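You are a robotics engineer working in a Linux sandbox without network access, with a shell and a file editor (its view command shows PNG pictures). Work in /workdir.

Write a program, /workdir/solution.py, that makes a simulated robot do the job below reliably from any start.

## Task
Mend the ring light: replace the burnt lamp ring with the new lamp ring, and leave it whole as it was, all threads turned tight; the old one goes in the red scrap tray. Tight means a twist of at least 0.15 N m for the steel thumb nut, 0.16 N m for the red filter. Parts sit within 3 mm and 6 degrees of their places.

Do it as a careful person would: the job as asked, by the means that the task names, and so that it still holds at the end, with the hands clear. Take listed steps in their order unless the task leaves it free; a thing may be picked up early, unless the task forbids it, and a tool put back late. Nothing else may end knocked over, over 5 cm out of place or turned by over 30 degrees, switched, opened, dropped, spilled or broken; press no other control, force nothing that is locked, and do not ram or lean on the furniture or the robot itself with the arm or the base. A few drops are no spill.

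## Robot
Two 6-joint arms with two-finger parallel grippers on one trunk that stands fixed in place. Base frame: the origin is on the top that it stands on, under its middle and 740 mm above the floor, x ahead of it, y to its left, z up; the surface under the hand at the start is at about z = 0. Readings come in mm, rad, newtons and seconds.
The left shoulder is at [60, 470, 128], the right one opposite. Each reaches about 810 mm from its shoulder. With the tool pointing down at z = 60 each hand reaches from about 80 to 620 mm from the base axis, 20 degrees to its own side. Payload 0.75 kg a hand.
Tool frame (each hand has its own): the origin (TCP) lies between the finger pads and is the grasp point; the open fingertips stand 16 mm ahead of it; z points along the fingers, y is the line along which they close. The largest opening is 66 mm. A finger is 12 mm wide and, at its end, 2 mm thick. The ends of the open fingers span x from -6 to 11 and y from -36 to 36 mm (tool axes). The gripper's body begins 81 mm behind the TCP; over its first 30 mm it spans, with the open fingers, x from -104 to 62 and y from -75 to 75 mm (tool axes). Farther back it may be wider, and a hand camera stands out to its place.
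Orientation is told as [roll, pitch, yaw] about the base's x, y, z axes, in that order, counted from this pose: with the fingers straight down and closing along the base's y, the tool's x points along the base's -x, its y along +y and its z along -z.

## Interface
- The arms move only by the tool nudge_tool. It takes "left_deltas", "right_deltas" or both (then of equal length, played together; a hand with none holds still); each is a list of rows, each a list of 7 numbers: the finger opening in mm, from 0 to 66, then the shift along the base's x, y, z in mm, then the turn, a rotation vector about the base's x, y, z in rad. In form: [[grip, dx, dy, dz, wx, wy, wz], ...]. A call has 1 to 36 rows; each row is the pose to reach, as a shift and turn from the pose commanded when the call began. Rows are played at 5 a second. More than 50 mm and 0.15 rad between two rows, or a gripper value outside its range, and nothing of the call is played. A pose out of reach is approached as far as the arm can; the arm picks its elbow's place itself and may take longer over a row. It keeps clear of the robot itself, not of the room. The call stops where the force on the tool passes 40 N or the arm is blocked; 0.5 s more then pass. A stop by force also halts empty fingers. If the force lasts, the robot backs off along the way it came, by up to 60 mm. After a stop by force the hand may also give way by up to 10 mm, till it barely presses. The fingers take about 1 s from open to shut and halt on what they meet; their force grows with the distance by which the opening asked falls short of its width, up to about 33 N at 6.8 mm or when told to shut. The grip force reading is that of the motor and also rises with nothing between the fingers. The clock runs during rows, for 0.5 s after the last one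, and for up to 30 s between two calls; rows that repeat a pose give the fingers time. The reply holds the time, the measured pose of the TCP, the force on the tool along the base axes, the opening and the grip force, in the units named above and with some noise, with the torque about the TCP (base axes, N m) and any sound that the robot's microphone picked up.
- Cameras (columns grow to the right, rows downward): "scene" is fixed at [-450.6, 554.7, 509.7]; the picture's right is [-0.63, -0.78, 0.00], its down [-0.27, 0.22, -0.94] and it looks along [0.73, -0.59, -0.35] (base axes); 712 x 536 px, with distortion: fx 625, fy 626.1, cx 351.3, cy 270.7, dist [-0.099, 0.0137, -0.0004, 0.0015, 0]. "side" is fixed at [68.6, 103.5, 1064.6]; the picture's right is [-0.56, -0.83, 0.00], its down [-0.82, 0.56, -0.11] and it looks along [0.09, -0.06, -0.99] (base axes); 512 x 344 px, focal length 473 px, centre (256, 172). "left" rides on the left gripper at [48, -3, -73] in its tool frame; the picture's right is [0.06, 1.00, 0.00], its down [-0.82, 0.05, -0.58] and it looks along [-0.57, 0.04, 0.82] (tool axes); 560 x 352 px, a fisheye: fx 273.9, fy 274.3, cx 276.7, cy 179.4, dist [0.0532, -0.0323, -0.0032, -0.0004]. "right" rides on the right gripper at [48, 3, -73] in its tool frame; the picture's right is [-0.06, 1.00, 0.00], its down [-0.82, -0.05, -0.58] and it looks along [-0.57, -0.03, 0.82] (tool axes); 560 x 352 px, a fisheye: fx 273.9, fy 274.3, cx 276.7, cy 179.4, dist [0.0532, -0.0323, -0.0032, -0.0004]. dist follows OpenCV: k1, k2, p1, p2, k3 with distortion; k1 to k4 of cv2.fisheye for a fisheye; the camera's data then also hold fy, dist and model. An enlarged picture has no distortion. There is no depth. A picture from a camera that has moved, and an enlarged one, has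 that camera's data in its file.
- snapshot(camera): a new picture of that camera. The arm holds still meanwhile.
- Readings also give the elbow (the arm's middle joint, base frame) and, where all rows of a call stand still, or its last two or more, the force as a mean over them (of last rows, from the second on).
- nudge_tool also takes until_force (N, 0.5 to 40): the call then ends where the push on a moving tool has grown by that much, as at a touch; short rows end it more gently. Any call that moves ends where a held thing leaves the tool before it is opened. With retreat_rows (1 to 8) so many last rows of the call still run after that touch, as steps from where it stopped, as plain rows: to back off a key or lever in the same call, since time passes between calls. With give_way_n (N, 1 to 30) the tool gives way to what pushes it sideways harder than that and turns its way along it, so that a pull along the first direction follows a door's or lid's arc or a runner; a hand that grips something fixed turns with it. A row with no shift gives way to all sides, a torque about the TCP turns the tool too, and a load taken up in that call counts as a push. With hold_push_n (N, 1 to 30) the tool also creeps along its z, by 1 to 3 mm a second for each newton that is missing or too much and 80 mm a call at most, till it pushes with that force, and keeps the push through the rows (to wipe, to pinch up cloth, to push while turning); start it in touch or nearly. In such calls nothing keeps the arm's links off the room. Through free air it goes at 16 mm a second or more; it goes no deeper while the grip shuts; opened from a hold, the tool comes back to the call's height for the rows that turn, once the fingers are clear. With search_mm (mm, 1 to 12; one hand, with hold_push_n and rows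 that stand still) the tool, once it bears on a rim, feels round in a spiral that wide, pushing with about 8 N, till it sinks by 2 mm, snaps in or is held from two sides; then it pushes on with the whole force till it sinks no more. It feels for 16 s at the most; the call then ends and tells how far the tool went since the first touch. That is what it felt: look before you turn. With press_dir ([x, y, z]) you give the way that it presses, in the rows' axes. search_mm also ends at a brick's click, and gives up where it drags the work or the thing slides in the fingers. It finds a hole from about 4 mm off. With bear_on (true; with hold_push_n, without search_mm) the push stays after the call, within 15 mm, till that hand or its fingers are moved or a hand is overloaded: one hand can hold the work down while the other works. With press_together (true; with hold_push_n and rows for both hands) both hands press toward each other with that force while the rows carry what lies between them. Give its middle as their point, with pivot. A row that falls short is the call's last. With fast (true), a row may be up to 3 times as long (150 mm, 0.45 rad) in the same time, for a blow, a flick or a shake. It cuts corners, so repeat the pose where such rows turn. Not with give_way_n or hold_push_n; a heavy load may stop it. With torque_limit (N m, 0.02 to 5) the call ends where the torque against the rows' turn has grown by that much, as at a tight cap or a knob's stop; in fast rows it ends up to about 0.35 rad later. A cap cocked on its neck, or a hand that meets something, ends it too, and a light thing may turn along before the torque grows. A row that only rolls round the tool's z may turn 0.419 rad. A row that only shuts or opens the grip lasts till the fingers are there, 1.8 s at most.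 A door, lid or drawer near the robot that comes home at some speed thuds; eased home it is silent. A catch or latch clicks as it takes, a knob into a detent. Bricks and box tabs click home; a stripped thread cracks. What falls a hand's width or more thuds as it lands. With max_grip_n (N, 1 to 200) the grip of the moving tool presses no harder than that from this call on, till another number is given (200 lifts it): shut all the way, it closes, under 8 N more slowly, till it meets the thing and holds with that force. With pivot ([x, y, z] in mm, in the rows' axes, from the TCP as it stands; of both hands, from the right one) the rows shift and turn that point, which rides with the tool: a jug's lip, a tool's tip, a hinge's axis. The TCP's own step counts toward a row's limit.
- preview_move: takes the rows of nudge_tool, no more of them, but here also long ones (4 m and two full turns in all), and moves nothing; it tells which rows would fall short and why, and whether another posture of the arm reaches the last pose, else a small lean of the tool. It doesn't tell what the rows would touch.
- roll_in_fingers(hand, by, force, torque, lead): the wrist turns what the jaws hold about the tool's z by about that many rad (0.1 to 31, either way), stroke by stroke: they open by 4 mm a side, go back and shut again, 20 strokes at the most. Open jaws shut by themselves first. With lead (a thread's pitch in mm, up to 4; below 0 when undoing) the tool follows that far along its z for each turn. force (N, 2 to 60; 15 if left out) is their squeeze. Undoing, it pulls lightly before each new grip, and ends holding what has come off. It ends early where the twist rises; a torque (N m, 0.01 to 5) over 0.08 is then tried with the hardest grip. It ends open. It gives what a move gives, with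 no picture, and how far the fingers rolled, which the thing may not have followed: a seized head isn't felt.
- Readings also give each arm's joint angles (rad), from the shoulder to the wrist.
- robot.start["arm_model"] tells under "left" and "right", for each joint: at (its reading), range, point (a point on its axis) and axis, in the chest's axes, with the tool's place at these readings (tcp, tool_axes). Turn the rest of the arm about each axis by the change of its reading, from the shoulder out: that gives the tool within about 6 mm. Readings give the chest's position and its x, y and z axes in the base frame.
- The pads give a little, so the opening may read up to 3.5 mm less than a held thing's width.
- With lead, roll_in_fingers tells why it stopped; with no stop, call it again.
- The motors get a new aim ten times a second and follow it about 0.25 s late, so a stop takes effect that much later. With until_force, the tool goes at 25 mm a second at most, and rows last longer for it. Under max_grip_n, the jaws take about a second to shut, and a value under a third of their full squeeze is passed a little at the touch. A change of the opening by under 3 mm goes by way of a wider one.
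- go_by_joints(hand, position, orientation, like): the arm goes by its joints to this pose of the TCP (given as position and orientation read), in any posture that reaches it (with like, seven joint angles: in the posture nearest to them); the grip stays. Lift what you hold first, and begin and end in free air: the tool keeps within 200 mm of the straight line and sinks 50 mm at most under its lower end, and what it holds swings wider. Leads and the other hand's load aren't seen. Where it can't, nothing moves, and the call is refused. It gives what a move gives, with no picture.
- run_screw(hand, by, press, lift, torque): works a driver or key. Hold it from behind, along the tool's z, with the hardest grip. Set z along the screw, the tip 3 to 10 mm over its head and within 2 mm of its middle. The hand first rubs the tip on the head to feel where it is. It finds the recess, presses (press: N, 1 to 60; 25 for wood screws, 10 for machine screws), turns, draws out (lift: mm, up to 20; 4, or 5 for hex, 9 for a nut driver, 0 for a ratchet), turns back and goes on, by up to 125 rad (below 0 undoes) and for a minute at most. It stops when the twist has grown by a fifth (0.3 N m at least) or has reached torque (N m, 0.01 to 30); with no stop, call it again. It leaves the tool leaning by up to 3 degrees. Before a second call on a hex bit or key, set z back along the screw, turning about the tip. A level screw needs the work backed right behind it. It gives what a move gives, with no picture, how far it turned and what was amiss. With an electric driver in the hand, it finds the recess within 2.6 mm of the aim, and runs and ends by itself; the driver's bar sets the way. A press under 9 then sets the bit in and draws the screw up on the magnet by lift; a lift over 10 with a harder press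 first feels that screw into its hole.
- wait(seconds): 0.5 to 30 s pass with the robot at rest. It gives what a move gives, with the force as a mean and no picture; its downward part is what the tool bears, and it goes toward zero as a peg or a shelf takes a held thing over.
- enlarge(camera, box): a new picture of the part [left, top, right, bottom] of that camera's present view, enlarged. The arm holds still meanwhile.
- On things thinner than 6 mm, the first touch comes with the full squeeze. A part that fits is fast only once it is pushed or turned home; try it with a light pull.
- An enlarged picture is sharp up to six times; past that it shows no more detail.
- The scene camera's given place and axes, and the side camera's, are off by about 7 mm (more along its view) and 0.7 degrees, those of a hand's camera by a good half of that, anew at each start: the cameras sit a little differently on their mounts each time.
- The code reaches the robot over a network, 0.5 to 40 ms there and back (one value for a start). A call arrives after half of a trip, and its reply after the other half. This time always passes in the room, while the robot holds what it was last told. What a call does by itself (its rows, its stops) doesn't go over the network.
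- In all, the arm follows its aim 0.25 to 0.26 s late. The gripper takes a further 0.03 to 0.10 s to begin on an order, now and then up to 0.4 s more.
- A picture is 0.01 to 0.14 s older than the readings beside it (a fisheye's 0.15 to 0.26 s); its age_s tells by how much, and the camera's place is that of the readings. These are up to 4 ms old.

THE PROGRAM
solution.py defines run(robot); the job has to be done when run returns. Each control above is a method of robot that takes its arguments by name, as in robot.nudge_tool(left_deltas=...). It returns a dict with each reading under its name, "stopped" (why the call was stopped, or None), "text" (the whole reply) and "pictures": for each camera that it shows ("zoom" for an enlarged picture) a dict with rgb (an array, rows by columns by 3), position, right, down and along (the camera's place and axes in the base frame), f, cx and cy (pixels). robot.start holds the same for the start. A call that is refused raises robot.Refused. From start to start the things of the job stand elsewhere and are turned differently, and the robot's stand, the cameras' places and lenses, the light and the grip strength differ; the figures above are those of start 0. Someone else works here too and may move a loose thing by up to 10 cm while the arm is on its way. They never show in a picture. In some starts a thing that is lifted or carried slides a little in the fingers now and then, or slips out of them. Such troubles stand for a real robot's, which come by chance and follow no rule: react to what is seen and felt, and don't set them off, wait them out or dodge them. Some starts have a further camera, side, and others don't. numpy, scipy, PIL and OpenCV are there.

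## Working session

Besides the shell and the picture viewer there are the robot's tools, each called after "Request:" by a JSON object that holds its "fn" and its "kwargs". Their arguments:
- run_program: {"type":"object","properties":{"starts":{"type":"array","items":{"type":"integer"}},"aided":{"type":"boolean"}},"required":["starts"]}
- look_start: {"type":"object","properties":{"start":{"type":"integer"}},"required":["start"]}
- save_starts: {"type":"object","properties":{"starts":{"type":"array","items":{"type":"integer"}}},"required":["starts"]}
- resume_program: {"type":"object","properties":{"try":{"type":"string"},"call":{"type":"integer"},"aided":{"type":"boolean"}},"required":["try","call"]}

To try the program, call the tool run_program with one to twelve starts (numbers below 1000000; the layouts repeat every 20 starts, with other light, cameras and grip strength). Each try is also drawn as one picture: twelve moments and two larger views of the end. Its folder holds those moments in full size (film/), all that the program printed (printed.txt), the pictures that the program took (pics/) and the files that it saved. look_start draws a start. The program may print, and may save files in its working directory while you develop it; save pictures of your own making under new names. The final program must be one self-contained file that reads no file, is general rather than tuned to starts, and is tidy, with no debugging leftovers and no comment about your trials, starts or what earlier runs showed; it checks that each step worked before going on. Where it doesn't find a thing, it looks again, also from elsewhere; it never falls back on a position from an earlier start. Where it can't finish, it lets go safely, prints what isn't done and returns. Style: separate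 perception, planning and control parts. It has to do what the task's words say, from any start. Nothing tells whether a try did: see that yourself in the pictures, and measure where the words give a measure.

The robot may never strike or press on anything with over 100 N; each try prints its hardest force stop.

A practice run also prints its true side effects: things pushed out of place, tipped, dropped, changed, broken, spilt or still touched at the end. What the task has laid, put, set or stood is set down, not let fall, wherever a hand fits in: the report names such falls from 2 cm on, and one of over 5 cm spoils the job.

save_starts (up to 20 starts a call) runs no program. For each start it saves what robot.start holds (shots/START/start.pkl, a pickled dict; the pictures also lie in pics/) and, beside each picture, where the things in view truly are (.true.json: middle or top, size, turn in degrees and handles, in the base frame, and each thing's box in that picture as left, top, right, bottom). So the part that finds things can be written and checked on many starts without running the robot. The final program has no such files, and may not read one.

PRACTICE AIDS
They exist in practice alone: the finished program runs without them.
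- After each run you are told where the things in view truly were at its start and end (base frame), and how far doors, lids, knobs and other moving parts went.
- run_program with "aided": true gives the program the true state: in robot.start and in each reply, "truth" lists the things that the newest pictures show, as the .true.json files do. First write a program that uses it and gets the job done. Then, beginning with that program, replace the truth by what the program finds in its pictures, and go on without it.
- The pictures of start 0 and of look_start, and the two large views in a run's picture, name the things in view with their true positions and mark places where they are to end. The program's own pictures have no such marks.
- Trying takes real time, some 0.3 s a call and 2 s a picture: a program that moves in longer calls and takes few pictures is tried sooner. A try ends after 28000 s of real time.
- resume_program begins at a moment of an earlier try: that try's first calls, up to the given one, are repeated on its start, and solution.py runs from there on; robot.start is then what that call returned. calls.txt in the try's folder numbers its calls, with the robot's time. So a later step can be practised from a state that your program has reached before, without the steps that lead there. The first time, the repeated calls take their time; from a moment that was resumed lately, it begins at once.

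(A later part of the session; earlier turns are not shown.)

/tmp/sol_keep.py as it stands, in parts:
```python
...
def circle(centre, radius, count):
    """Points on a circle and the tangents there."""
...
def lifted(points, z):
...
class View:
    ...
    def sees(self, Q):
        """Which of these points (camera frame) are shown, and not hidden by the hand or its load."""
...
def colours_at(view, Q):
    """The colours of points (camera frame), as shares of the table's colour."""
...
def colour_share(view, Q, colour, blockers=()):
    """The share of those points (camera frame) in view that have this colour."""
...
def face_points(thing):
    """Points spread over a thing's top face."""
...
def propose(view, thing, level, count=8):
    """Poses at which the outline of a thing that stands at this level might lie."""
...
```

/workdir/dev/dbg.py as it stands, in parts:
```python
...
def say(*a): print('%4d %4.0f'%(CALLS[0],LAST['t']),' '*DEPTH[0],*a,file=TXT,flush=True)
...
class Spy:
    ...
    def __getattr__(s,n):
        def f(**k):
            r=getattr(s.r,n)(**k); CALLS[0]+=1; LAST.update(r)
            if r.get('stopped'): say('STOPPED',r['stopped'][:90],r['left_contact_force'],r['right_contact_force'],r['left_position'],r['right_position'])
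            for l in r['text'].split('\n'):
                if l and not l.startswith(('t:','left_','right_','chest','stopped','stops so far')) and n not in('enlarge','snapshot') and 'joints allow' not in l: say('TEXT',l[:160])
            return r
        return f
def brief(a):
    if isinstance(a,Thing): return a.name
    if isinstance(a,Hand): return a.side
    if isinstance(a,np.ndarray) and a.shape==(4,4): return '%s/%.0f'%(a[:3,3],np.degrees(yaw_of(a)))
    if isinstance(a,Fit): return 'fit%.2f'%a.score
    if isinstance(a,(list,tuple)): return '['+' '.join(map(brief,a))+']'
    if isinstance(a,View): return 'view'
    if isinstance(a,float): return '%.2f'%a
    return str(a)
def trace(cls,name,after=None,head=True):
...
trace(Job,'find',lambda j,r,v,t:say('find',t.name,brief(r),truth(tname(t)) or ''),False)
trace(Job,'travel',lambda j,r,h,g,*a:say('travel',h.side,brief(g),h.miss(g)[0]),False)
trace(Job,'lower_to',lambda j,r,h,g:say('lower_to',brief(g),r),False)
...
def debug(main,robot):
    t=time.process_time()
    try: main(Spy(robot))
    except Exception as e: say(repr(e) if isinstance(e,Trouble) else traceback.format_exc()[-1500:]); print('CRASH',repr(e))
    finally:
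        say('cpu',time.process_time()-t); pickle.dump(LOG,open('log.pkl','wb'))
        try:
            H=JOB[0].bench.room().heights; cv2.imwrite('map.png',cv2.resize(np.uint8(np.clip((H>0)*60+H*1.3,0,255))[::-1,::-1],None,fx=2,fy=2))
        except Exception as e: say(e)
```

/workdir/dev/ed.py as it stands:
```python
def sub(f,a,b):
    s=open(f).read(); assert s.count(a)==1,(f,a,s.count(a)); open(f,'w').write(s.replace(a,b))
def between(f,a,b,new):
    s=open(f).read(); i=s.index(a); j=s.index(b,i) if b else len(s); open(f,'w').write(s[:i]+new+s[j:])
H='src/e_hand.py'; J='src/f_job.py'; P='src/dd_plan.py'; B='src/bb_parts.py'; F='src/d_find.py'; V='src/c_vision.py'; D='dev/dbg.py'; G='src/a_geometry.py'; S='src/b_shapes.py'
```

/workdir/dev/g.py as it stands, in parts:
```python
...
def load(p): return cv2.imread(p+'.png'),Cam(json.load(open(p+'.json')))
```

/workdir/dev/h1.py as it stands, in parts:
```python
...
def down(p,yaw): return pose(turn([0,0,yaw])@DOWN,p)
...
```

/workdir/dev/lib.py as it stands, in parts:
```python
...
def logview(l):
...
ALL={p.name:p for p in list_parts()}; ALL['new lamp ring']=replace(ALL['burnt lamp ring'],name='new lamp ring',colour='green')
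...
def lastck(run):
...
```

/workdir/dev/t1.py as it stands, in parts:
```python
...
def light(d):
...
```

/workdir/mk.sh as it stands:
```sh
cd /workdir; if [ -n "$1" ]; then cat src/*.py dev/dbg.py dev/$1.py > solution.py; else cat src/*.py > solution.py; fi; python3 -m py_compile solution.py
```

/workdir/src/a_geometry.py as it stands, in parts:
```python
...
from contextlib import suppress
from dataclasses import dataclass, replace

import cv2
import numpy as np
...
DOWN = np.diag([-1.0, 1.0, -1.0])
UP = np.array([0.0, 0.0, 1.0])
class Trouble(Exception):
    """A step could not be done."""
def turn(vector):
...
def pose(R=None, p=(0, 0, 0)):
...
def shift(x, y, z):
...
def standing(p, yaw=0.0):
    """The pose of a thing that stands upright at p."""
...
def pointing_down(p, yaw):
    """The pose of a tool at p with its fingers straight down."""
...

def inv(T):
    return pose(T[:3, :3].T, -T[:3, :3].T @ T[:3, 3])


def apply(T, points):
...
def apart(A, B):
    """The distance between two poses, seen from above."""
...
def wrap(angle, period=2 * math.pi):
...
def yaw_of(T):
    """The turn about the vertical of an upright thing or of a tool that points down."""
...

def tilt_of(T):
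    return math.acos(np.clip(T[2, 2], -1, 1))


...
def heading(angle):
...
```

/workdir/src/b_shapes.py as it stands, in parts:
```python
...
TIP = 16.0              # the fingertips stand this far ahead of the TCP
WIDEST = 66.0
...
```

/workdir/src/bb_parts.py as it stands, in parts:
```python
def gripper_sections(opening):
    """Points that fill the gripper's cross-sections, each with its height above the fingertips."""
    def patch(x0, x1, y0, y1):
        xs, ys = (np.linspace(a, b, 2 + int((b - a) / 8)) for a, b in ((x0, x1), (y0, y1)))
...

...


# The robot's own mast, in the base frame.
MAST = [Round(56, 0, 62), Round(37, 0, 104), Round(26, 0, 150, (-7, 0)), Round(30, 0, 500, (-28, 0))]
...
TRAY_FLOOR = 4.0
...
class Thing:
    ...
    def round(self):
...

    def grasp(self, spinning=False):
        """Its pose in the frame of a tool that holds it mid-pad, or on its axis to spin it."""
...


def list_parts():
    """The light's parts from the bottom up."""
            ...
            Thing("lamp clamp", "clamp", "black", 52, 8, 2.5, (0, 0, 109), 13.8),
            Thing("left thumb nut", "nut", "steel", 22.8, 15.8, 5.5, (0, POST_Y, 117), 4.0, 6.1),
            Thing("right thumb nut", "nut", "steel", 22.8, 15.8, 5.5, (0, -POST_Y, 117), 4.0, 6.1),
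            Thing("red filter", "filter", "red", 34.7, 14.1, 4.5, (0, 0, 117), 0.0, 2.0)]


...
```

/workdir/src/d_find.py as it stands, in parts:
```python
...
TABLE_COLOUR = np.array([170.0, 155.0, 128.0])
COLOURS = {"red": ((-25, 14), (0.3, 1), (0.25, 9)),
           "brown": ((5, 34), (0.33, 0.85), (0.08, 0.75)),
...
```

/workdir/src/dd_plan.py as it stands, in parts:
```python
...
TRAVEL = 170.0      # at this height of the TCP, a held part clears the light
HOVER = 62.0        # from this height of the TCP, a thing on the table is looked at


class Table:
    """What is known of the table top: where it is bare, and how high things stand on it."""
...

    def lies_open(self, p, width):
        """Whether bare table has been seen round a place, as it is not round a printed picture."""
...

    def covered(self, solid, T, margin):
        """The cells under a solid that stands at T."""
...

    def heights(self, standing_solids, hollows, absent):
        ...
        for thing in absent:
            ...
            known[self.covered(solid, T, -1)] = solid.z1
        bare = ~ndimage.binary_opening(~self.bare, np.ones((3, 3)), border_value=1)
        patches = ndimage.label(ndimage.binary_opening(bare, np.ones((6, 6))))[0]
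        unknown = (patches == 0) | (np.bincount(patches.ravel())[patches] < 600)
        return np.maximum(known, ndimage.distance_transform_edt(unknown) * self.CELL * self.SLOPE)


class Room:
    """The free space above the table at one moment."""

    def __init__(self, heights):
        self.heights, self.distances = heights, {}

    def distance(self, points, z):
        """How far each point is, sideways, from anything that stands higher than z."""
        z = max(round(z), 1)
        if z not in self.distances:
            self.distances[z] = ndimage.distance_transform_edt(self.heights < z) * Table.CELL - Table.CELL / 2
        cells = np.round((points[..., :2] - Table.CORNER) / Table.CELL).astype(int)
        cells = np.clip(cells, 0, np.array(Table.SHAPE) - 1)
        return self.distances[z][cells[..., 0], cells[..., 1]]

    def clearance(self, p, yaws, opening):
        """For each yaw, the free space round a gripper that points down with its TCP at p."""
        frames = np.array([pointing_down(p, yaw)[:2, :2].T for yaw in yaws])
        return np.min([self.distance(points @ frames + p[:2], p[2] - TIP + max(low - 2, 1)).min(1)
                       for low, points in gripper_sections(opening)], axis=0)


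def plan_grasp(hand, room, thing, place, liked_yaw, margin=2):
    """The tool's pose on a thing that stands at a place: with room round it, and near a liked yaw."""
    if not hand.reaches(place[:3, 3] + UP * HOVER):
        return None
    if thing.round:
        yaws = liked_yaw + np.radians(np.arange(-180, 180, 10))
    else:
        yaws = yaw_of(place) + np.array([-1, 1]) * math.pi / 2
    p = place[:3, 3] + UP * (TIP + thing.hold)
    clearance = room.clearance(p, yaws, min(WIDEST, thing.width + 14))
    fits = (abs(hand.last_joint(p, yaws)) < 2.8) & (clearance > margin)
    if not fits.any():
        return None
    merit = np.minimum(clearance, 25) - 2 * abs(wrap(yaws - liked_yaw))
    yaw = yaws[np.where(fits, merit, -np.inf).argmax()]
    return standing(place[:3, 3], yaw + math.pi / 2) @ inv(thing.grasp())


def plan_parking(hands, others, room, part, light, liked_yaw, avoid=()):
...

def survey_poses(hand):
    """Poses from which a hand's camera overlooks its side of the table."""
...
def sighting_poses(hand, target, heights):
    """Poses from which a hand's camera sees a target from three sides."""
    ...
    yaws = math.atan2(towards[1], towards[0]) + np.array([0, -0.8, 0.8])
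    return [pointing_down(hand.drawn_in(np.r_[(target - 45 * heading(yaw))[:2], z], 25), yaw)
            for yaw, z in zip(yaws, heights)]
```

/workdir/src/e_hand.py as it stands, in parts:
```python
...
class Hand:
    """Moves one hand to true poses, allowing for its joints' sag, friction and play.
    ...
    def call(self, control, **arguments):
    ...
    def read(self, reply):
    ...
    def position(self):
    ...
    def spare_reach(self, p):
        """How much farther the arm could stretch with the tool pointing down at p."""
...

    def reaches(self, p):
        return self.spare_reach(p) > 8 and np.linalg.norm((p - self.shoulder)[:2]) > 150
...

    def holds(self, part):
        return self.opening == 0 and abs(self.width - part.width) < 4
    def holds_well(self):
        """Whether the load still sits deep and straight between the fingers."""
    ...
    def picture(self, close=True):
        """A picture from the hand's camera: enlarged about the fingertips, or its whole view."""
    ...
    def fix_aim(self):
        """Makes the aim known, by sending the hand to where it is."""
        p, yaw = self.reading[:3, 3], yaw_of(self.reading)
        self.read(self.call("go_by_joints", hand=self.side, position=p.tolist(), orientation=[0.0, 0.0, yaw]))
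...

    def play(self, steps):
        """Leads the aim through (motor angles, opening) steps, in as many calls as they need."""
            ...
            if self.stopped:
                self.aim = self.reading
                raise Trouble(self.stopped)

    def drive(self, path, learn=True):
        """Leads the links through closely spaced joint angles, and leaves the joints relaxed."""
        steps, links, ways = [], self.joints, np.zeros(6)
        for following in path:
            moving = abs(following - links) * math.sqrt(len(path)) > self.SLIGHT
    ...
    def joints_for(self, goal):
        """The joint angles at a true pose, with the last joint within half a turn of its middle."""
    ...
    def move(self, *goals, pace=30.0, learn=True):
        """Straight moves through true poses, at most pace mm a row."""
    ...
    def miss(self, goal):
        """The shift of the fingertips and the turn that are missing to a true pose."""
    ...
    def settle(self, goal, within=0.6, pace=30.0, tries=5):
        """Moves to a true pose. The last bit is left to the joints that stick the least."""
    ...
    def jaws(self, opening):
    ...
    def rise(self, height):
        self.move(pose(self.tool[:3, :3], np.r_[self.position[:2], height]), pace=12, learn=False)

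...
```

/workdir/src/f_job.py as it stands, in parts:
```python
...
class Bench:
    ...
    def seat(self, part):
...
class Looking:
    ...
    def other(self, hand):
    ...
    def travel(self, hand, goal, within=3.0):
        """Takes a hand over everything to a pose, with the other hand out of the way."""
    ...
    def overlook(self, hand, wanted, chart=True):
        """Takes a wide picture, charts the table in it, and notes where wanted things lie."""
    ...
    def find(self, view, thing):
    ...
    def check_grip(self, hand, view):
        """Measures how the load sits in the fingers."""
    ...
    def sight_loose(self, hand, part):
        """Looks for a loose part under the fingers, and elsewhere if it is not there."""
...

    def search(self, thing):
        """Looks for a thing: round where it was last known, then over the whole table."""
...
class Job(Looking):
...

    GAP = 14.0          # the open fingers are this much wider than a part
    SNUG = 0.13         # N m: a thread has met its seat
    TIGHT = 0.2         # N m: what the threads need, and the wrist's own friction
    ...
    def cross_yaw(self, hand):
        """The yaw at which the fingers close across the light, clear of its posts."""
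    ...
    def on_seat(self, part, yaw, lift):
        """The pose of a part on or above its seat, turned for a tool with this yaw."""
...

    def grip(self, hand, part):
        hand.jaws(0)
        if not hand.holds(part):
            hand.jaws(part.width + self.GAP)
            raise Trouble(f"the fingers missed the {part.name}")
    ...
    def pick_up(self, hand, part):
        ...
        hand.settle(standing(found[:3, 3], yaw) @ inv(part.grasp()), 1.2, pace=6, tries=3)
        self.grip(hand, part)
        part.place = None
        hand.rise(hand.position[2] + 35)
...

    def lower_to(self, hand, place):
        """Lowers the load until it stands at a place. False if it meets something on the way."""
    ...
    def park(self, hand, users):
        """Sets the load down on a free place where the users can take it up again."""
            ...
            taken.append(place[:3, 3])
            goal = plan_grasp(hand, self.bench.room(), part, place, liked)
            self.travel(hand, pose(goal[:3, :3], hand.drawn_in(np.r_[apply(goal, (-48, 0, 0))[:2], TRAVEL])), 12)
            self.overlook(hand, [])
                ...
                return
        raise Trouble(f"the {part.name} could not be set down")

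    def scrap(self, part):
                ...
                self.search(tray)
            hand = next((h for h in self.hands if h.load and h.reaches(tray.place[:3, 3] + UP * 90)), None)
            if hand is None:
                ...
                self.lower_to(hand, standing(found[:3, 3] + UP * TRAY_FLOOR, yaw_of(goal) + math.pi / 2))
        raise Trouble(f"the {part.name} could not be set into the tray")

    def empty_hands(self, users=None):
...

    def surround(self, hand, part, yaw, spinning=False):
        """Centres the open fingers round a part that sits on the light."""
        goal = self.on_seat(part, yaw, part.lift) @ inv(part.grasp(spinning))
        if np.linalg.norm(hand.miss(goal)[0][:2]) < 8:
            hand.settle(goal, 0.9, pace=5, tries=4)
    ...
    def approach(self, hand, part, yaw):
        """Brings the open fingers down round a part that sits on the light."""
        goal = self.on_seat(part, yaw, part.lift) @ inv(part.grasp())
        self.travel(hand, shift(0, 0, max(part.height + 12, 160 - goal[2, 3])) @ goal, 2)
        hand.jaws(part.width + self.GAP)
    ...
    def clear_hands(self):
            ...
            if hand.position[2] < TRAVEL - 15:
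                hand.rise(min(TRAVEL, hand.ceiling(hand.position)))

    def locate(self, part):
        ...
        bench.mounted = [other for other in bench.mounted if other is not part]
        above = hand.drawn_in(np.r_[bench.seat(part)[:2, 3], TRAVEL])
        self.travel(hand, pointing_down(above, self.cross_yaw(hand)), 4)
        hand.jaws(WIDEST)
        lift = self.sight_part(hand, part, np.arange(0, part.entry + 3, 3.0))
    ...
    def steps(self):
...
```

View /workdir/v/a.png

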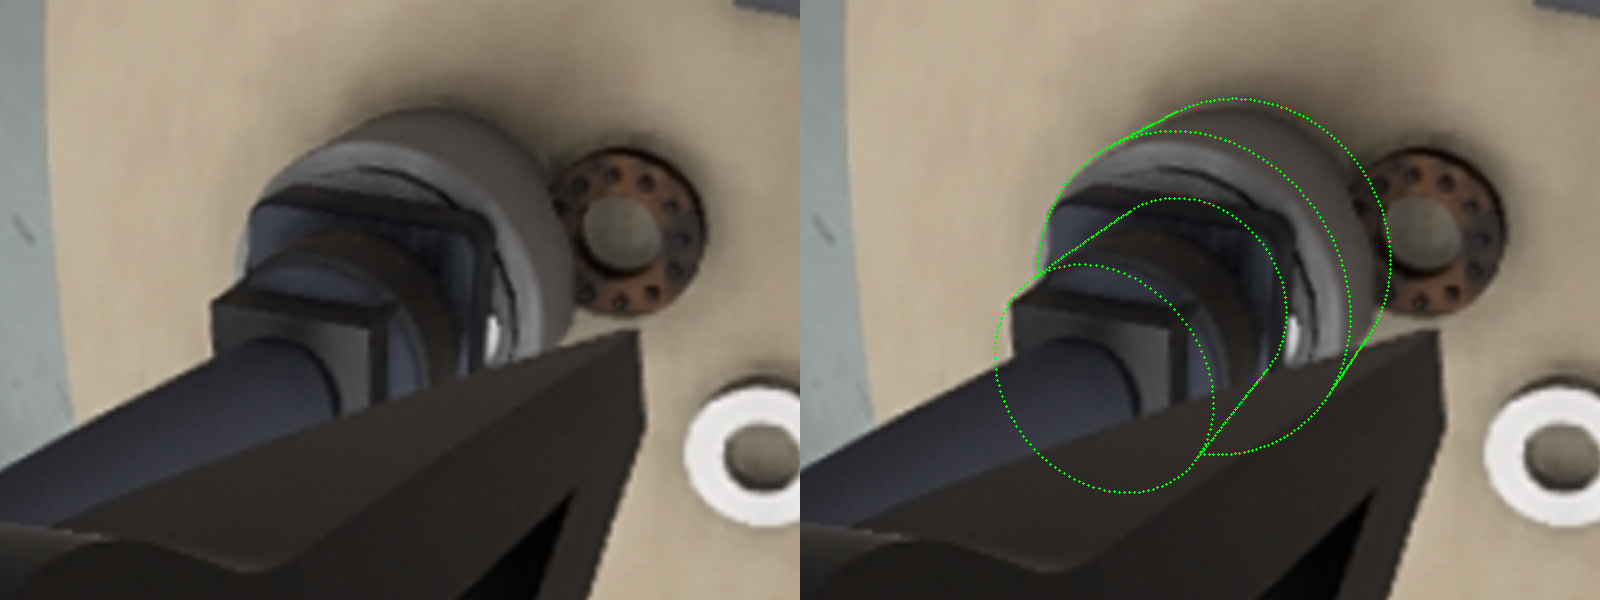

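```bash
cd /workdir; rm -rf /tmp/src_bak2; cp -r src /tmp/src_bak2; cat > /tmp/e.py <<'E'
exec(open('dev/ed.py').read())
sub(G,'from dataclasses import dataclass, replace\n','from dataclasses import dataclass, replace\nfrom functools import lru_cache\n')
sub(G,'def inv(T):','''def at_height(T, z):
    return shift(0, 0, z - T[2, 3]) @ T


def inv(T):''')
sub(G,'''def tilt_of(T):
    return math.acos(np.clip(T[2, 2], -1, 1))''','''def tilt_of(T):
    """The angle between the vertical and the z axis, whether that points up or down."""
    return math.acos(min(abs(T[2, 2]), 1))''')
between(B,'def gripper_sections','# The robot\'s own mast','''@lru_cache(maxsize=None)
def gripper_points(opening):
    """Points that fill the gripper, in sheets at rising heights above the fingertips."""
    inner = opening / 2
    sheets = [(h - 8, -2.5 - 0.36 * h, 9 + 0.27 * h, inner, inner + min(2 + 0.43 * h, 30))
              for h in range(8, 100, 8)]
    sheets += [(h, 30, 64, 0, 30) for h in (84, 98, 112)]
    sheets += [(h, *box) for h in (95, 111) for box in ((-37, 37, 0, 77), (-104, -30, 0, 50))]
    sheets += [(h, -104, 80, 0, 77) for h in (128, 150)]
    return np.array([(x, side * y, TIP - h) for h, x0, x1, y0, y1 in sheets for side in (1, -1)
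                     for x in np.linspace(x0, x1, 2 + int((x1 - x0) / 8))
                     for y in np.linspace(y0, y1, 2 + int((y1 - y0) / 8))])


''')
between(B,'    def grasp(self','def list_parts','''    def grasp(self, spinning=False, lean=0.0):
        """Its pose in the frame of a tool that holds it mid-pad, or on its axis to spin it.

        A leaning tool has its camera's side raised, away from what stands close by.
        """
        fingertips = pose(turn([0, -lean, 0]), (0.7 if spinning or lean else 2.8, 0, TIP))
        return fingertips @ pose(DOWN @ turn(UP * math.pi / 2), (0, 0, self.hold))


''')
between(P,'class Room:','def survey_poses','''class Room:
    """The free space above the table at one moment."""

    LAYER = 4.0

    def __init__(self, heights):
        self.heights = heights
        self.distances = np.array([cv2.distanceTransform(np.uint8(heights <= z), cv2.DIST_L2, 5)
                                   for z in np.arange(0, 220, self.LAYER)])

    def distance(self, points):
        """How far each point is, sideways, from anything that stands nearly as high or higher."""
        cells = np.round((points[..., :2] - Table.CORNER) / Table.CELL).astype(int)
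        cells = np.clip(cells, 0, np.array(Table.SHAPE) - 1)
        layers = np.clip((points[..., 2] - 2) // self.LAYER, 0, len(self.distances) - 1).astype(int)
        return (self.distances[layers, cells[..., 0], cells[..., 1]] - 0.5) * Table.CELL

    def clearance(self, T, opening):
        """The free space round a gripper at T, and so on its way straight up from there."""
        return self.distance(apply(T, gripper_points(opening))).min()


@dataclass
class Grasp:
    """A thing's pose on the table, and its pose in the frame of the tool that holds it there."""

    place: np.ndarray
    grip: np.ndarray

    @property
    def tool(self):
        return self.place @ inv(self.grip)


def plan_grasp(hand, room, thing, place, liked_yaw, grips=None, margin=2):
    """How to hold a thing at a place: with room round the tool, upright, and near a liked yaw."""
    if hand.spare_reach(place[:3, 3] + UP * HOVER) < 8:
        return None
    if thing.round:
        yaws = liked_yaw + np.radians(np.arange(-90, 270, 10))
    else:
        yaws = yaw_of(place) + np.array([0, math.pi])
    options = []
    for grip in grips or [thing.grasp(lean=lean) for lean in LEANS]:
        for yaw in yaws:
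            grasp = Grasp(standing(place[:3, 3], yaw), grip)
            clearance = room.clearance(grasp.tool, min(WIDEST, thing.width + GAP))
            merit = min(clearance, 25) - 2 * abs(wrap(yaw_of(grasp.tool) - liked_yaw))
            if clearance > margin:
                options.append((merit - 16 * (tilt_of(grip) > 0.15) - 8 * tilt_of(grip), grasp))
    for _, grasp in sorted(options, key=lambda option: -option[0]):
        height = TRAVEL if tilt_of(grasp.grip) > 0.15 else HOVER
        if hand.attains(grasp.tool) and hand.ceiling(grasp.tool) > height:
            return grasp
    return None


def plan_parking(hands, others, room, part, light, liked_yaw, avoid=()):
    """A free place near the light at which all these hands can hold a part.

    Places that the other hands reach too are kept for passing things on.
    """
    points = lifted(np.mgrid[60:480:10, -420:421:10].reshape(2, -1).T, 0)
    free = room.distance(points) - (55 if part.kind == "clamp" else part.width / 2 + 15)
    spare = np.min([hand.spare_reach(points + UP * HOVER) for hand in hands], axis=0)
    inward = np.min([np.linalg.norm((points - hand.shoulder)[:, :2], axis=1) for hand in hands], axis=0)
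    away = np.linalg.norm(points - light[:3, 3], axis=1)
    allowed = (free > 6) & (spare > 12) & (inward > 210) & (away > 115)
    for p in avoid:
        allowed &= np.linalg.norm(points - p, axis=1) > 60
    cost = abs(away - 160) + 6 * np.maximum(0, 25 - free) + 3 * np.maximum(0, 70 - spare)
    cost += np.maximum(0, 300 - inward)
    for hand in others:
        cost += 90 * (hand.spare_reach(points + UP * HOVER) > -20)
    holds = [(hand, part.grasp()) for hand in hands] + [(hand, hand.grip) for hand in hands if hand.load]
    for margin in (16, 9):
        for i in [i for i in np.argsort(cost) if allowed[i]][:300:2]:
            place = standing(points[i], liked_yaw + math.pi / 2)
            if all(plan_grasp(hand, room, part, place, liked_yaw, [grip], margin) for hand, grip in holds):
                return place
    raise Trouble(f"there is no free place for the {part.name}")


def plan_route(hand, goal):
    """Poses that lead up to the travel height, across, and down to a goal, all within reach.

    A leaning tool backs away from what it leans from before it turns.
    """
    def rise(T):
        back = shift(*T[:2, 2] * -120 * (tilt_of(T) > 0.15), 0)
        return [at_height(T, max(T[2, 3], min(TRAVEL, hand.ceiling(T)))),
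                hand.drawn_in(back @ at_height(T, max(T[2, 3], TRAVEL)))]

    if apart(goal, hand.tool) < 12 and np.linalg.norm(hand.miss(goal)[1]) < 0.2:
        return [goal]
    return rise(hand.tool) + rise(goal)[::-1] + [goal]


''')
sub(P,'''HOVER = 62.0        # from this height of the TCP, a thing on the table is looked at
''','''HOVER = 62.0        # from this height of the TCP, a thing on the table is looked at
GAP = 14.0          # the open fingers are this much wider than a part
LEANS = (0.0, 0.26, 0.4, 0.52)
''')
sub(P,'''    return [pointing_down(hand.drawn_in(np.r_[(target - 45 * heading(yaw))[:2], z], 25), yaw)
''','''    return [hand.drawn_in(at_height(pointing_down(target - 45 * heading(yaw), yaw), z), 25)
''')
between(P,'    def lies_open','    def covered','''    def open_ground(self):
        """The bare cells, without specks, and without small patches such as those on a print."""
        bare = ~ndimage.binary_opening(~self.bare, np.ones((3, 3)), border_value=1)
        patches = ndimage.label(ndimage.binary_opening(bare, np.ones((6, 6))))[0]
        return (patches > 0) & (np.bincount(patches.ravel())[patches] >= 600)

    def lies_open(self, p, width):
        """Whether bare table has been seen round a place, as it is not round a printed picture."""
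        cells = np.round((circle(p[:2], 0.7 * width + 22, 40)[0] - self.CORNER) / self.CELL).astype(int)
        inside = ((cells >= 0) & (cells < self.SHAPE)).all(1)
        return self.open_ground()[tuple(cells[inside].T)].sum() >= 12

''')
between(P,'        bare = ~ndimage.binary_opening(~self.bare, np.ones((3, 3)), border_value=1)\n        patches = ndimage.label(ndimage.binary_opening(bare, np.ones((6, 6))))[0]\n        unknown','class Room','''        unknown = ndimage.distance_transform_edt(~self.open_ground()) * self.CELL * self.SLOPE
        return np.maximum(known, unknown)


''')
between(H,'    def reaches(self','    def holds(self','''    def stretch(self, T):
        """The way from the shoulder to the wrist, with the tool at T."""
        return apply(T, (0, 0, -self.arm.hand_length)) - self.shoulder

    def attains(self, T):
        """Whether a pose keeps the wrist off the shoulder and the joints off their stops."""
        q, (low, high) = self.joints_for(T), self.arm.limits.T
        return np.linalg.norm(self.stretch(T)[:2]) > 150 and abs(q[5]) < 2.8 and ((low < q) & (q < high)).all()

    def ceiling(self, T):
        """The greatest height that the tool reaches straight above T."""
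        x, y, z = self.stretch(T)
        return T[2, 3] - z + math.sqrt(max((self.arm.span - 4) ** 2 - x * x - y * y, 0))

    def drawn_in(self, T, spare=4):
        """The pose at the height of T that is nearest to it and within reach."""
        x, y, z = self.stretch(T)
        excess = max(0, 1 - math.sqrt((self.arm.span - spare) ** 2 - z * z) / math.hypot(x, y))
        return shift(-x * excess, -y * excess, 0) @ T

''')
between(H,'        p, yaw = self.reading[:3, 3]','    def play','''        aim = self.reading
        angles = Rotation.from_matrix(aim[:3, :3] @ DOWN).as_euler("xyz")
        self.read(self.call("go_by_joints", hand=self.side, position=aim[:3, 3].tolist(),
                            orientation=angles.tolist()))
        self.aim = aim

''')
sub(H,'self.move(pose(self.tool[:3, :3], np.r_[self.position[:2], height]), pace=12','self.move(at_height(self.tool, height), pace=12')
s=open(J).read().replace('self.GAP','GAP').replace('    GAP = 14.0          # the open fingers are this much wider than a part\n',''); open(J,'w').write(s)
between(J,'    def grip(self','    def lower_to','''    def grip(self, hand, part, grip):
        hand.jaws(0)
        if not hand.holds(part):
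            hand.jaws(part.width + GAP)
            raise Trouble(f"the fingers missed the {part.name}")
        hand.load, hand.grip = part, grip

    def let_go(self, hand, opening):
        hand.jaws(opening)
        hand.load = None

    def pick_up(self, hand, part):
        """Looks at a loose part and lifts it. Returns the grasp, or None if it lies elsewhere."""
        liked = self.cross_yaw(hand)
        for height, within, stray in ((HOVER, 4, 20), (TIP + part.height + 9, 1.5, 5)):
            grasp = plan_grasp(hand, self.bench.room(part), part, part.place, liked)
            if grasp is None:
                return None
            self.travel(hand, at_height(grasp.tool, height), within)
            if height == HOVER:
                hand.jaws(part.width + GAP)
            if not self.sight_loose(hand, part) or apart(part.place, grasp.place) > stray:
                return None
            liked = yaw_of(grasp.tool)
        skew = 0.0 if part.round else wrap(yaw_of(part.place) - yaw_of(grasp.place), math.pi)
        grasp.place = standing(part.place[:3, 3], yaw_of(grasp.place) + skew)
        hand.settle(grasp.tool, 1.2, pace=6, tries=3)
        self.grip(hand, part, grasp.grip)
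        part.place = None
        hand.rise(hand.position[2] + 35)
        self.check_grip(hand, hand.picture())
        return grasp

    def fetch(self, hand, part):
        """Gets a loose part well into a hand.

        If only the other hand gets at it, or only a leaning one, it is first moved to a better place.
        """
        for _ in range(8):
            if hand.load is part:
                return
            if part.place is None:
                self.search(part)
            room = self.bench.room(part)
            able = [h for h in (hand, self.other(hand)) if plan_grasp(h, room, part, part.place, 0)]
            if not able:
                self.look_round(part)
                raise Trouble(f"no hand can get at the {part.name}")
            grasp = self.pick_up(able[0], part)
            if grasp and (able[0] is not hand or tilt_of(grasp.grip) > 0.15):
                self.park(able[0], {hand, able[0]})
            elif grasp and not hand.holds_well():
                self.lower_to(hand, grasp.place)
        raise Trouble(f"the {part.name} could not be picked up")

''')
between(J,'            goal = plan_grasp(hand, self.bench.room(), part, place, liked)\n','        raise Trouble(f"the {part.name} could not be set down")','''            grasp = plan_grasp(hand, self.bench.room(), part, place, liked, [hand.grip])
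            self.travel(hand, hand.drawn_in(at_height(grasp.tool @ shift(-48, 0, 0), TRAVEL)), 12)
            self.overlook(hand, [])
            room = self.bench.room()
            grasp = plan_grasp(hand, room, part, place, yaw_of(grasp.tool), [hand.grip])
            if grasp and room.distance(place[:3, 3]) > part.width / 2 + 8:
                self.travel(hand, at_height(grasp.tool, HOVER), 4)
                if self.lower_to(hand, grasp.place):
                    return
''')
between(J,'            hand = next((h for h in self.hands if h.load and h.reaches','        raise Trouble(f"the {part.name} could not be set into','''            above = tray.place[:3, 3] + UP * 90
            hand = next((h for h in self.hands if h.load and h.spare_reach(above) > 8), None)
            if hand is None:
                self.empty_hands(self.hands)
                hand = max(self.hands, key=lambda h: h.spare_reach(above))
                self.fetch(hand, part)
            before = tray.place
            grasp = plan_grasp(hand, self.bench.room(), part, before @ shift(0, 0, TRAY_FLOOR),
                               self.cross_yaw(hand), [hand.grip])
            if grasp is None:
                raise Trouble("there is no room for the hand in the tray")
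            self.travel(hand, shift(0, 0, 75) @ grasp.tool, 4)
            found = self.find(hand.picture(close=False), tray)
            if found is None:
                self.search(tray)
                continue
            tray.place = found
            if apart(found, before) + 50 * abs(wrap(yaw_of(found) - yaw_of(before), math.pi)) < 7:
                self.lower_to(hand, standing(found[:3, 3] + UP * TRAY_FLOOR, yaw_of(grasp.place)))
''')
sub(J,'            self.grip(hand, part)\n','            self.grip(hand, part, part.grasp())\n')
sub(J,'hand.ceiling(hand.position)','hand.ceiling(hand.tool)')
sub(J,'''        above = hand.drawn_in(np.r_[bench.seat(part)[:2, 3], TRAVEL])
        self.travel(hand, pointing_down(above, self.cross_yaw(hand)), 4)
''','''        above = at_height(pointing_down(bench.seat(part)[:3, 3], self.cross_yaw(hand)), TRAVEL)
        self.travel(hand, hand.drawn_in(above), 4)
''')
sub(J,'''    def search(self, thing):''','''    def look_round(self, thing):
        """Looks from three sides at where a thing lies, and at the table about it."""
        hand = max(self.hands, key=lambda hand: hand.spare_reach(thing.place[:3, 3]))
        for T in sighting_poses(hand, thing.place[:3, 3], [200] * 3):
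            self.travel(hand, T, 15)
            self.overlook(hand, [thing])

    def search(self, thing):''')
sub(D,"TW=[]\n","""TW=[]; DRV=[]
_play=Hand.play
def _p(h,steps):
    m0=h.motors.copy(); sag=h.sag.copy(); _play(h,steps); DRV.append((CALLS[0],h.side,m0,np.array([s[0] for s in steps[-3:]]),len(steps),sag,h.motors.copy(),bool(h.load),h.force.copy()))
Hand.play=_p
""")
sub(D,"pickle.dump(LOG,open('log.pkl','wb'))","pickle.dump(LOG,open('log.pkl','wb')); pickle.dump(DRV,open('drv.pkl','wb'))")
sub(D,"def brief(a):\n","def brief(a):\n    if isinstance(a,Grasp): return brief(a.tool)+'/lean %.2f'%tilt_of(a.grip)\n    if isinstance(a,set): a=list(a)\n")
sub(D,"trace(Job,'travel',lambda j,r,h,g,*a:say('travel',h.side,brief(g),h.miss(g)[0]),False)","trace(Job,'travel',lambda j,r,h,g,*a:say('travel',h.side,brief(g),h.miss(g)[0],'lean %.2f'%tilt_of(g) if tilt_of(g)>.1 else ''),False)")
E
python3 /tmp/e.py; sh mk.sh full; cat > /tmp/a.py <<'E'
exec(open('dev/lib.py').read())
import time
print(lastck('021_start56').hands[0].arm.limits)
for run,nm in (('021_start50','new lamp ring'),('018_start30','new lamp ring'),('021_start55','red filter'),('021_start56','burnt lamp ring')):
    j=lastck(run); b=j.bench; p=[t for t in b.parts+[b.new_ring] if t.name==nm][0]
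    if run=='021_start55': p.place=standing((152.3,116.1,0))
    if run=='021_start56': p.place=standing((60.9,11.8,0)); b.mounted=[]; b.parts[6].place=None
    t=time.time(); room=b.room(p); print(run,p.place[:3,3],b.light[:3,3],time.time()-t)
    for h in j.hands:
        for lean in LEANS:
            g=plan_grasp(h,room,p,p.place,j.cross_yaw(h),[p.grasp(lean=lean)],-20)
            if g: print(' ',h.side,lean,'yaw %.0f'%np.degrees(yaw_of(g.tool)),'clear %.1f'%room.clearance(g.tool,min(66,p.width+14)),g.tool[:3,2],g.tool[:3,0],h.joints_for(g.tool))
        t=time.time(); g=plan_grasp(h,room,p,p.place,j.cross_yaw(h)); print('  ->',g and round(tilt_of(g.grip),2),time.time()-t)
E
python3 /tmp/a.py
```

```text
[[-3.05  3.05]
 [-1.82  1.22]
 [ 0.03  3.11]
 [-3.05  3.05]
 [-1.83  2.2 ]
 [-3.05  3.05]]
021_start50 [ 61.13 -75.05   0.  ] [197.62  68.94   0.  ] 0.4366490840911865
  left 0.0 yaw -32 clear 2.7 [ 0.  0. -1.] [-0.84  0.54  0.  ] [1.52 0.76 1.1  0.05 1.27 0.96]
  left 0.26 yaw -12 clear 15.9 [-0.25  0.06 -0.97] [-0.94  0.21  0.26] [1.43 0.82 1.   0.3  1.39 1.16]
  left 0.4 yaw -2 clear 17.7 [-0.39  0.02 -0.92] [-0.92  0.04  0.39] [1.37 0.81 1.05 0.45 1.36 1.23]
  left 0.52 yaw -2 clear 18.3 [-0.5   0.02 -0.87] [-0.87  0.04  0.5 ] [1.33 0.85 1.02 0.56 1.41 1.18]
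  -> 0.0 0.268934965133667
  right 0.0 yaw -32 clear 2.7 [ 0.  0. -1.] [-0.84  0.54  0.  ] [1.51 0.33 1.87 0.02 0.97 2.02]
  right 0.26 yaw -32 clear 23.7 [-0.22  0.14 -0.97] [-0.82  0.52  0.26] [1.38 0.29 1.97 0.35 0.85 1.68]
  right 0.4 yaw -22 clear 30.3 [-0.36  0.15 -0.92] [-0.85  0.35  0.39] [1.3  0.32 1.95 0.53 0.92 1.32]
  right 0.52 yaw -22 clear 30.3 [-0.46  0.19 -0.87] [-0.8   0.33  0.5 ] [1.24 0.34 1.97 0.68 0.95 1.16]
  -> 0.4 0.14450407028198242
018_start30 [ 63.92 -73.23   0.  ] [194.19  74.32   0.  ] 0.49869322776794434
  left 0.0 yaw -42 clear 11.1 [ 0.  0. -1.] [-0.75  0.67  0.  ] [1.51 0.77 1.06 0.05 1.29 0.79]
  left 0.26 yaw -2 clear 20.1 [-0.26  0.01 -0.97] [-0.97  0.03  0.26] [1.42 0.8  1.04 0.31 1.33 1.32]
  left 0.4 yaw -2 clear 24.9 [-0.39  0.01 -0.92] [-0.92  0.03  0.39] [1.36 0.83 1.01 0.45 1.38 1.25]
  left 0.52 yaw -2 clear 25.5 [-0.5   0.02 -0.87] [-0.87  0.03  0.5 ] [1.32 0.87 0.98 0.56 1.43 1.19]
  -> 0.0 0.12200188636779785
  right 0.0 yaw -32 clear 11.1 [ 0.  0. -1.] [-0.85  0.53  0.  ] [1.49 0.33 1.88 0.02 0.96 2.  ]
  right 0.26 yaw -22 clear 27.9 [-0.24  0.1  -0.97] [-0.9   0.36  0.26] [1.36 0.31 1.93 0.35 0.91 1.49]
  right 0.4 yaw -2 clear 24.9 [-0.39  0.01 -0.92] [-0.92  0.03  0.39] [1.29 0.4  1.82 0.46 1.09 1.04]
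  right 0.52 yaw -2 clear 25.5 [-0.5   0.02 -0.87] [-0.87  0.03  0.5 ] [1.24 0.44 1.8  0.56 1.16 0.94]
  -> 0.0 0.12694025039672852
021_start55 [152.3 116.1   0. ] [212.9   16.21   0.  ] 0.31046104431152344
  left 0.0 yaw -93 clear -1.5 [ 0.  0. -1.] [0.05 1.   0.  ] [ 1.38  0.23  2.02 -0.06  0.85 -0.25]
  left 0.26 yaw 147 clear 24.9 [ 0.22 -0.14 -0.97] [ 0.81 -0.53  0.26] [ 1.51  0.15  2.18 -0.4   0.65 -1.97]
  left 0.4 yaw 147 clear 24.9 [ 0.33 -0.21 -0.92] [ 0.77 -0.5   0.39] [ 1.59  0.13  2.25 -0.66  0.6  -1.68]
  left 0.52 yaw 147 clear 24.9 [ 0.42 -0.27 -0.87] [ 0.73 -0.47  0.5 ] [ 1.65  0.14  2.3  -0.91  0.6  -1.4 ]
  -> 0.26 0.12197685241699219
  -> None 0.00663304328918457
021_start56 [60.9 11.8  0. ] [260.66  26.27   0.  ] 0.3149287700653076
  left 0.0 yaw -88 clear -1.5 [ 0.  0. -1.] [-0.03  1.    0.  ] [1.57 0.47 1.62 0.03 1.02 0.03]
  left 0.26 yaw -88 clear -1.5 [-0.01  0.26 -0.97] [-0.03  0.97  0.26] [1.57 0.64 1.34 0.03 1.39 0.03]
  left 0.4 yaw 22 clear 4.5 [-0.36 -0.14 -0.92] [-0.86 -0.34  0.39] [1.38 0.44 1.76 0.53 0.92 1.47]
  left 0.52 yaw 22 clear 4.5 [-0.46 -0.18 -0.87] [-0.81 -0.32  0.5 ] [1.33 0.45 1.78 0.68 0.94 1.31]
  -> 0.4 0.13634204864501953
  right 0.0 yaw 92 clear -1.5 [ 0.  0. -1.] [ 0.03 -1.    0.  ] [ 1.57  0.59  1.4   0.04  1.13 -0.03]
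  right 0.26 yaw 92 clear -1.5 [ 0.01 -0.26 -0.97] [ 0.03 -0.97  0.26] [ 1.57  0.79  1.06  0.04  1.53 -0.03]
  right 0.4 yaw 22 clear 4.5 [-0.36 -0.14 -0.92] [-0.86 -0.34  0.39] [1.41 0.72 1.22 0.39 1.39 0.94]
  right 0.52 yaw 22 clear 4.5 [-0.46 -0.18 -0.87] [-0.81 -0.32  0.5 ] [1.38 0.78 1.15 0.48 1.48 0.9 ]
  -> 0.4 0.12642669677734375
```

```bash
cd /workdir; sed -n 505,545p runs/021_start46/log.txt | cut -c1-190; echo; grep -n -B12 -A6 "do not get round" runs/021_start68/log.txt | cut -c1-190 | head -40
```

```text
 529  931     find left thumb nut [231.3 250.8   0. ]/0 [([238.0, 234.0, 8.0], -102.0, 0), ([307.0, 233.0, 8.0], 98.0, 0)]
 532  935     push [ 0.2  0.4 -0.3] [229.3 248.7  56. ] yaw -130 w 23.0 F [ 0.1 -0.5 -0.8] tw -0.08
 533  935     grip [ 3.  -0.1 -0.   0.1 -0.3 -0. ] w 23.0 at [230.8 250.7  35. ] [([237.0, 233.0, 44.0], -103.0, 1), ([307.0, 233.0, 8.0], 98.0, 0)]
 533  935   > set_on left left thumb nut 1.63
 535  945    travel left [255.6 142.4 162.6]/93 [0.9 0.6 2.9]
 536  945    grip [ 3.5 -0.2 -0.   0.2  0.2 -8.1] w 22.4 at [254.4 140.6 129.7] [([259.0, 122.0, 137.0], 111.0, 6), ([307.0, 233.0, 8.0], 98.0, 0)]
 536  945    sight 0.85 [-0.3  0.2 -0.  -0.4  0.4  0.9]
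 539  950    settle 0.7 True [ 0.2 -0.3  1.4]
 540  950    grip [ 3.3 -0.3 -0.   0.2 -0.3 -8.8] w 22.4 at [255.3 142.1 132. ] [([260.0, 123.0, 141.0], 111.0, 4), ([307.0, 233.0, 8.0], 98.0, 0)]
 540  950    sight 0.84 [ 0.1 -0.2 -0.   0.2  0.5 -1.3]
 544  955    settle 0.6 False [-0.  -0.2  0.9]
 545  957    push [-0.  -0.2 -2. ] [255.7 142.  154.4] yaw 93 w 22.4 F [-1.4  2.4 -0.8] tw -0.03
 546  957    grip [ 3.2 -0.4 -0.   0.2  0.8 -7.7] w 22.4 at [255.5 140.1 124.7] [([260.0, 123.0, 131.0], 110.0, 0), ([307.0, 233.0, 8.0], 98.0, 0)]
 546  957    sight 0.79 [-0.1  0.1  0.1  0.1 -0.5  0.7]
 547  958   > screw_down left left thumb nut
 548  960    settle 0.9 True [ 0.2  0.8 -0.3]
 549  964    roll 5.30 [254.9 141.1 143.3] yaw 150 w 22.3 F [-2.4  1.8  0.8] tw 0.01
 551  969    back 2.3 count 5.26 
 553  972    settle 0.9 True [-0.6 -0.6 -1.2]
 554  976    roll 5.30 [255.4 141.  142.9] yaw 150 w 22.1 F [-3.5  2.3  4.6] tw 0.04
 556  981    back 1.5 count 4.41 
 559  985    settle 0.9 True [ 0.2  0.4 -0.3]
 560  990    roll 5.30 [254.9 140.8 141.4] yaw 150 w 22.5 F [0.6 0.7 2. ] tw 0.02
 562  995    back 1.0 count 3.57 
 565  998    settle 0.9 True [-0.   0.8 -0.8]
 566 1003    roll 5.30 [255.3 140.7 141.2] yaw 150 w 22.1 F [-1.4  3.3  4.1] tw 0.01
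 568 1008    back 1.0 count 2.73 
 569 1009    settle 0.9 True [-0.1 -0.6  1. ]
 570 1014    roll 5.30 [254.5 142.1 138.3] yaw 150 w 22.3 F [-1.8  3.4  3.2] tw 0.05
 572 1019    back 30.2 count 1.88 
 572 1019   ! screw_down the fingers do not get round the left thumb nut
 572 1019  > clear_hands
 573 1020   push [1.  0.2 2. ] [230.1 122.9 168. ] yaw 87 w 37.4 F [ 1.8 -3.3  0.2] tw -0.01
 573 1020  > locate left thumb nut
 574 1027   travel left [255.6 140.7 170. ]/-89 [-0.1 -1.5  0.6]
 576 1028   sight 0.67 [-0.3  0.2 -0.3 -0.5  0.8 -0.8]
 576 1028   lift left thumb nut 2.76 [(127.0, 69.0, 0)] 
 576 1028  > put_on left thumb nut
 576 1028   > approach left left thumb nut 1.64
 577 1036    travel left [255.4 143.5 168.2]/94 [ 0.8 -0.5  1.6]
 579 1037    sight 0.72 [ 0.2 -0.3 -0.1  0.4  0.5  0.6]

597- 776 1297    roll 1.60 [364.8  -8.7 140.4] yaw 44 w 33.5 F [0.8 0.7 0.2] tw 0.06
598- 778 1300    back 1.3 count 1.75 
599- 779 1301    settle 0.9 True [ 0.4  0.3 -0.9]
600- 780 1304    roll 1.60 [365.   -8.3 139.5] yaw 44 w 33.5 F [6.  9.1 2.1] tw 0.03
601- 782 1307    back 1.4 count 1.49 
602- 785 1310    settle 0.9 True [-0.6 -0.4 -1.6]
603- 786 1313    roll 1.60 [365.3  -7.8 138.4] yaw 44 w 33.8 F [4.  5.2 1.5] tw 0.02
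604- 788 1316    back 2.1 count 1.24 
605- 791 1319    settle 0.9 True [-0.1 -0.2  0.8]
606- 792 1322    roll 1.60 [364.2  -9.2 136.7] yaw 44 w 33.1 F [-0.6 -0.5  0.5] tw 0.04
607- 794 1325    back 0.3 count 0.98 
608- 798 1330    settle 0.9 False [ 0.   0.2 -7.5]
609: 798 1330   ! screw_down the fingers do not get round the red filter
610- 798 1330  > clear_hands
611- 799 1332   push [-0.2 -0.3  0. ] [363.8  -9.2 170. ] yaw 135 w 48.2 F [3.5 4.  1.2] tw -0.02
612- 799 1332  > locate red filter
613- 800 1334   travel right [364.3  -9.7 170. ]/90 [-1.1 -0.2 -0.7]
614- 802 1335   sight 0.59 [ 0.1 -0.3 -0.  -0.5  0.4  0.5]
615- 802 1335   lift red filter 2.43 [(125.0, -36.0, 0)] 
```

```bash
cd /workdir; grep -E "^ *(56[89]|57[0-3]) " runs/021_start46/calls.txt | cut -c1-400; grep -E "^ *(79[3-9]) " runs/021_start68/calls.txt | cut -c1-300; grep -h "back [0-9]" runs/021*/log.txt runs/018*/log.txt | awk '{print int($4)}' | sort -n | uniq -c
```

```text
568 1007.9 s nudge_tool
569 1009.1 s nudge_tool
570 1013.8 s nudge_tool
571 1014.8 s nudge_tool
572 1019.0 s nudge_tool
573 1020.5 s nudge_tool
793 1323.1 s nudge_tool
794 1325.2 s nudge_tool
795 1326.3 s nudge_tool
796 1327.5 s nudge_tool
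797 1328.6 s nudge_tool
798 1330.0 s nudge_tool
799 1331.5 s nudge_tool
    443 0
    428 1
    110 2
     33 3
      3 4
      1 30
```

```bash
cd /workdir; cat > /tmp/e.py <<'E'
exec(open('dev/ed.py').read())
sub(P,'merit = min(clearance, 25) - 2 * abs(wrap(yaw_of(grasp.tool) - liked_yaw))','''merit = min(clearance, 25) + 1.5 * min(clearance, 10)
            merit -= 2 * abs(wrap(yaw_of(grasp.tool) - liked_yaw))''')
s=open(B).read().replace('15.8, 5.5,','15.8, 3,').replace('14.1, 4.5,','14.1, 3,'); open(B,'w').write(s)
sub(J,'''        goal = self.on_seat(part, yaw, part.lift) @ inv(part.grasp(spinning))
        if np''','''        goal = self.round_part(part, yaw, spinning)
        if np''')
sub(J,'''        goal = self.on_seat(part, yaw, part.lift) @ inv(part.grasp())
        self.travel''','''        goal = self.round_part(part, yaw)
        self.travel''')
sub(J,'''    def surround(self''','''    def round_part(self, part, yaw, spinning=False):
        """The tool's pose round a part on the light. Turning fingers keep well above the clamp."""
        return self.on_seat(part, yaw, max(part.lift, 2.0 * part.threaded)) @ inv(part.grasp(spinning))

    def surround(self''')
sub(D," and 'joints allow' not in l: say('TEXT',l[:160])",": say('TEXT',l[:260])")
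E
python3 /tmp/e.py; sh mk.sh full; cat > /tmp/a.py <<'E'
exec(open('dev/lib.py').read())
L=pics.load('021_start55'); l=[l for l in L if l['n']==701][0]; v=logview(l); p=ALL['red filter']
for g in propose(v,p,0): print(g[:3,3],colour_share(v,apply(inv(v.camera)@g,face_points(p)),'red'))
g=propose(v,p,0)[0]; Q=apply(inv(v.camera)@g,face_points(p)); Q=Q[v.sees(Q)]
rgb = np.float32(colours_at(v, Q) * TABLE_COLOUR / TABLE_COLOUR[0]); print(cv2.cvtColor(rgb[None], cv2.COLOR_RGB2HSV)[0][::8])
E
python3 /tmp/a.py
```

```text
[152.64 115.15   0.  ] 0.2619047619047619
[159.64 125.65   0.  ] 0.3333333333333333
[[5.9  0.16 1.35]
 [6.2  0.17 1.35]
 [3.7  0.28 1.24]
 [6.72 0.15 1.36]
 [5.25 0.16 1.34]
 [4.71 0.22 1.29]
 [1.05 0.71 0.96]
 [7.49 0.15 1.36]
 [6.53 0.13 1.37]
 [1.59 0.82 0.94]
 [1.87 0.46 1.09]]
```

```bash
cd /workdir; sed -i 's/"red": ((-25, 14), (0.3, 1)/"red": ((-25, 14), (0.1, 1)/' src/d_find.py; sh mk.sh full
```

```text
(no output)
```

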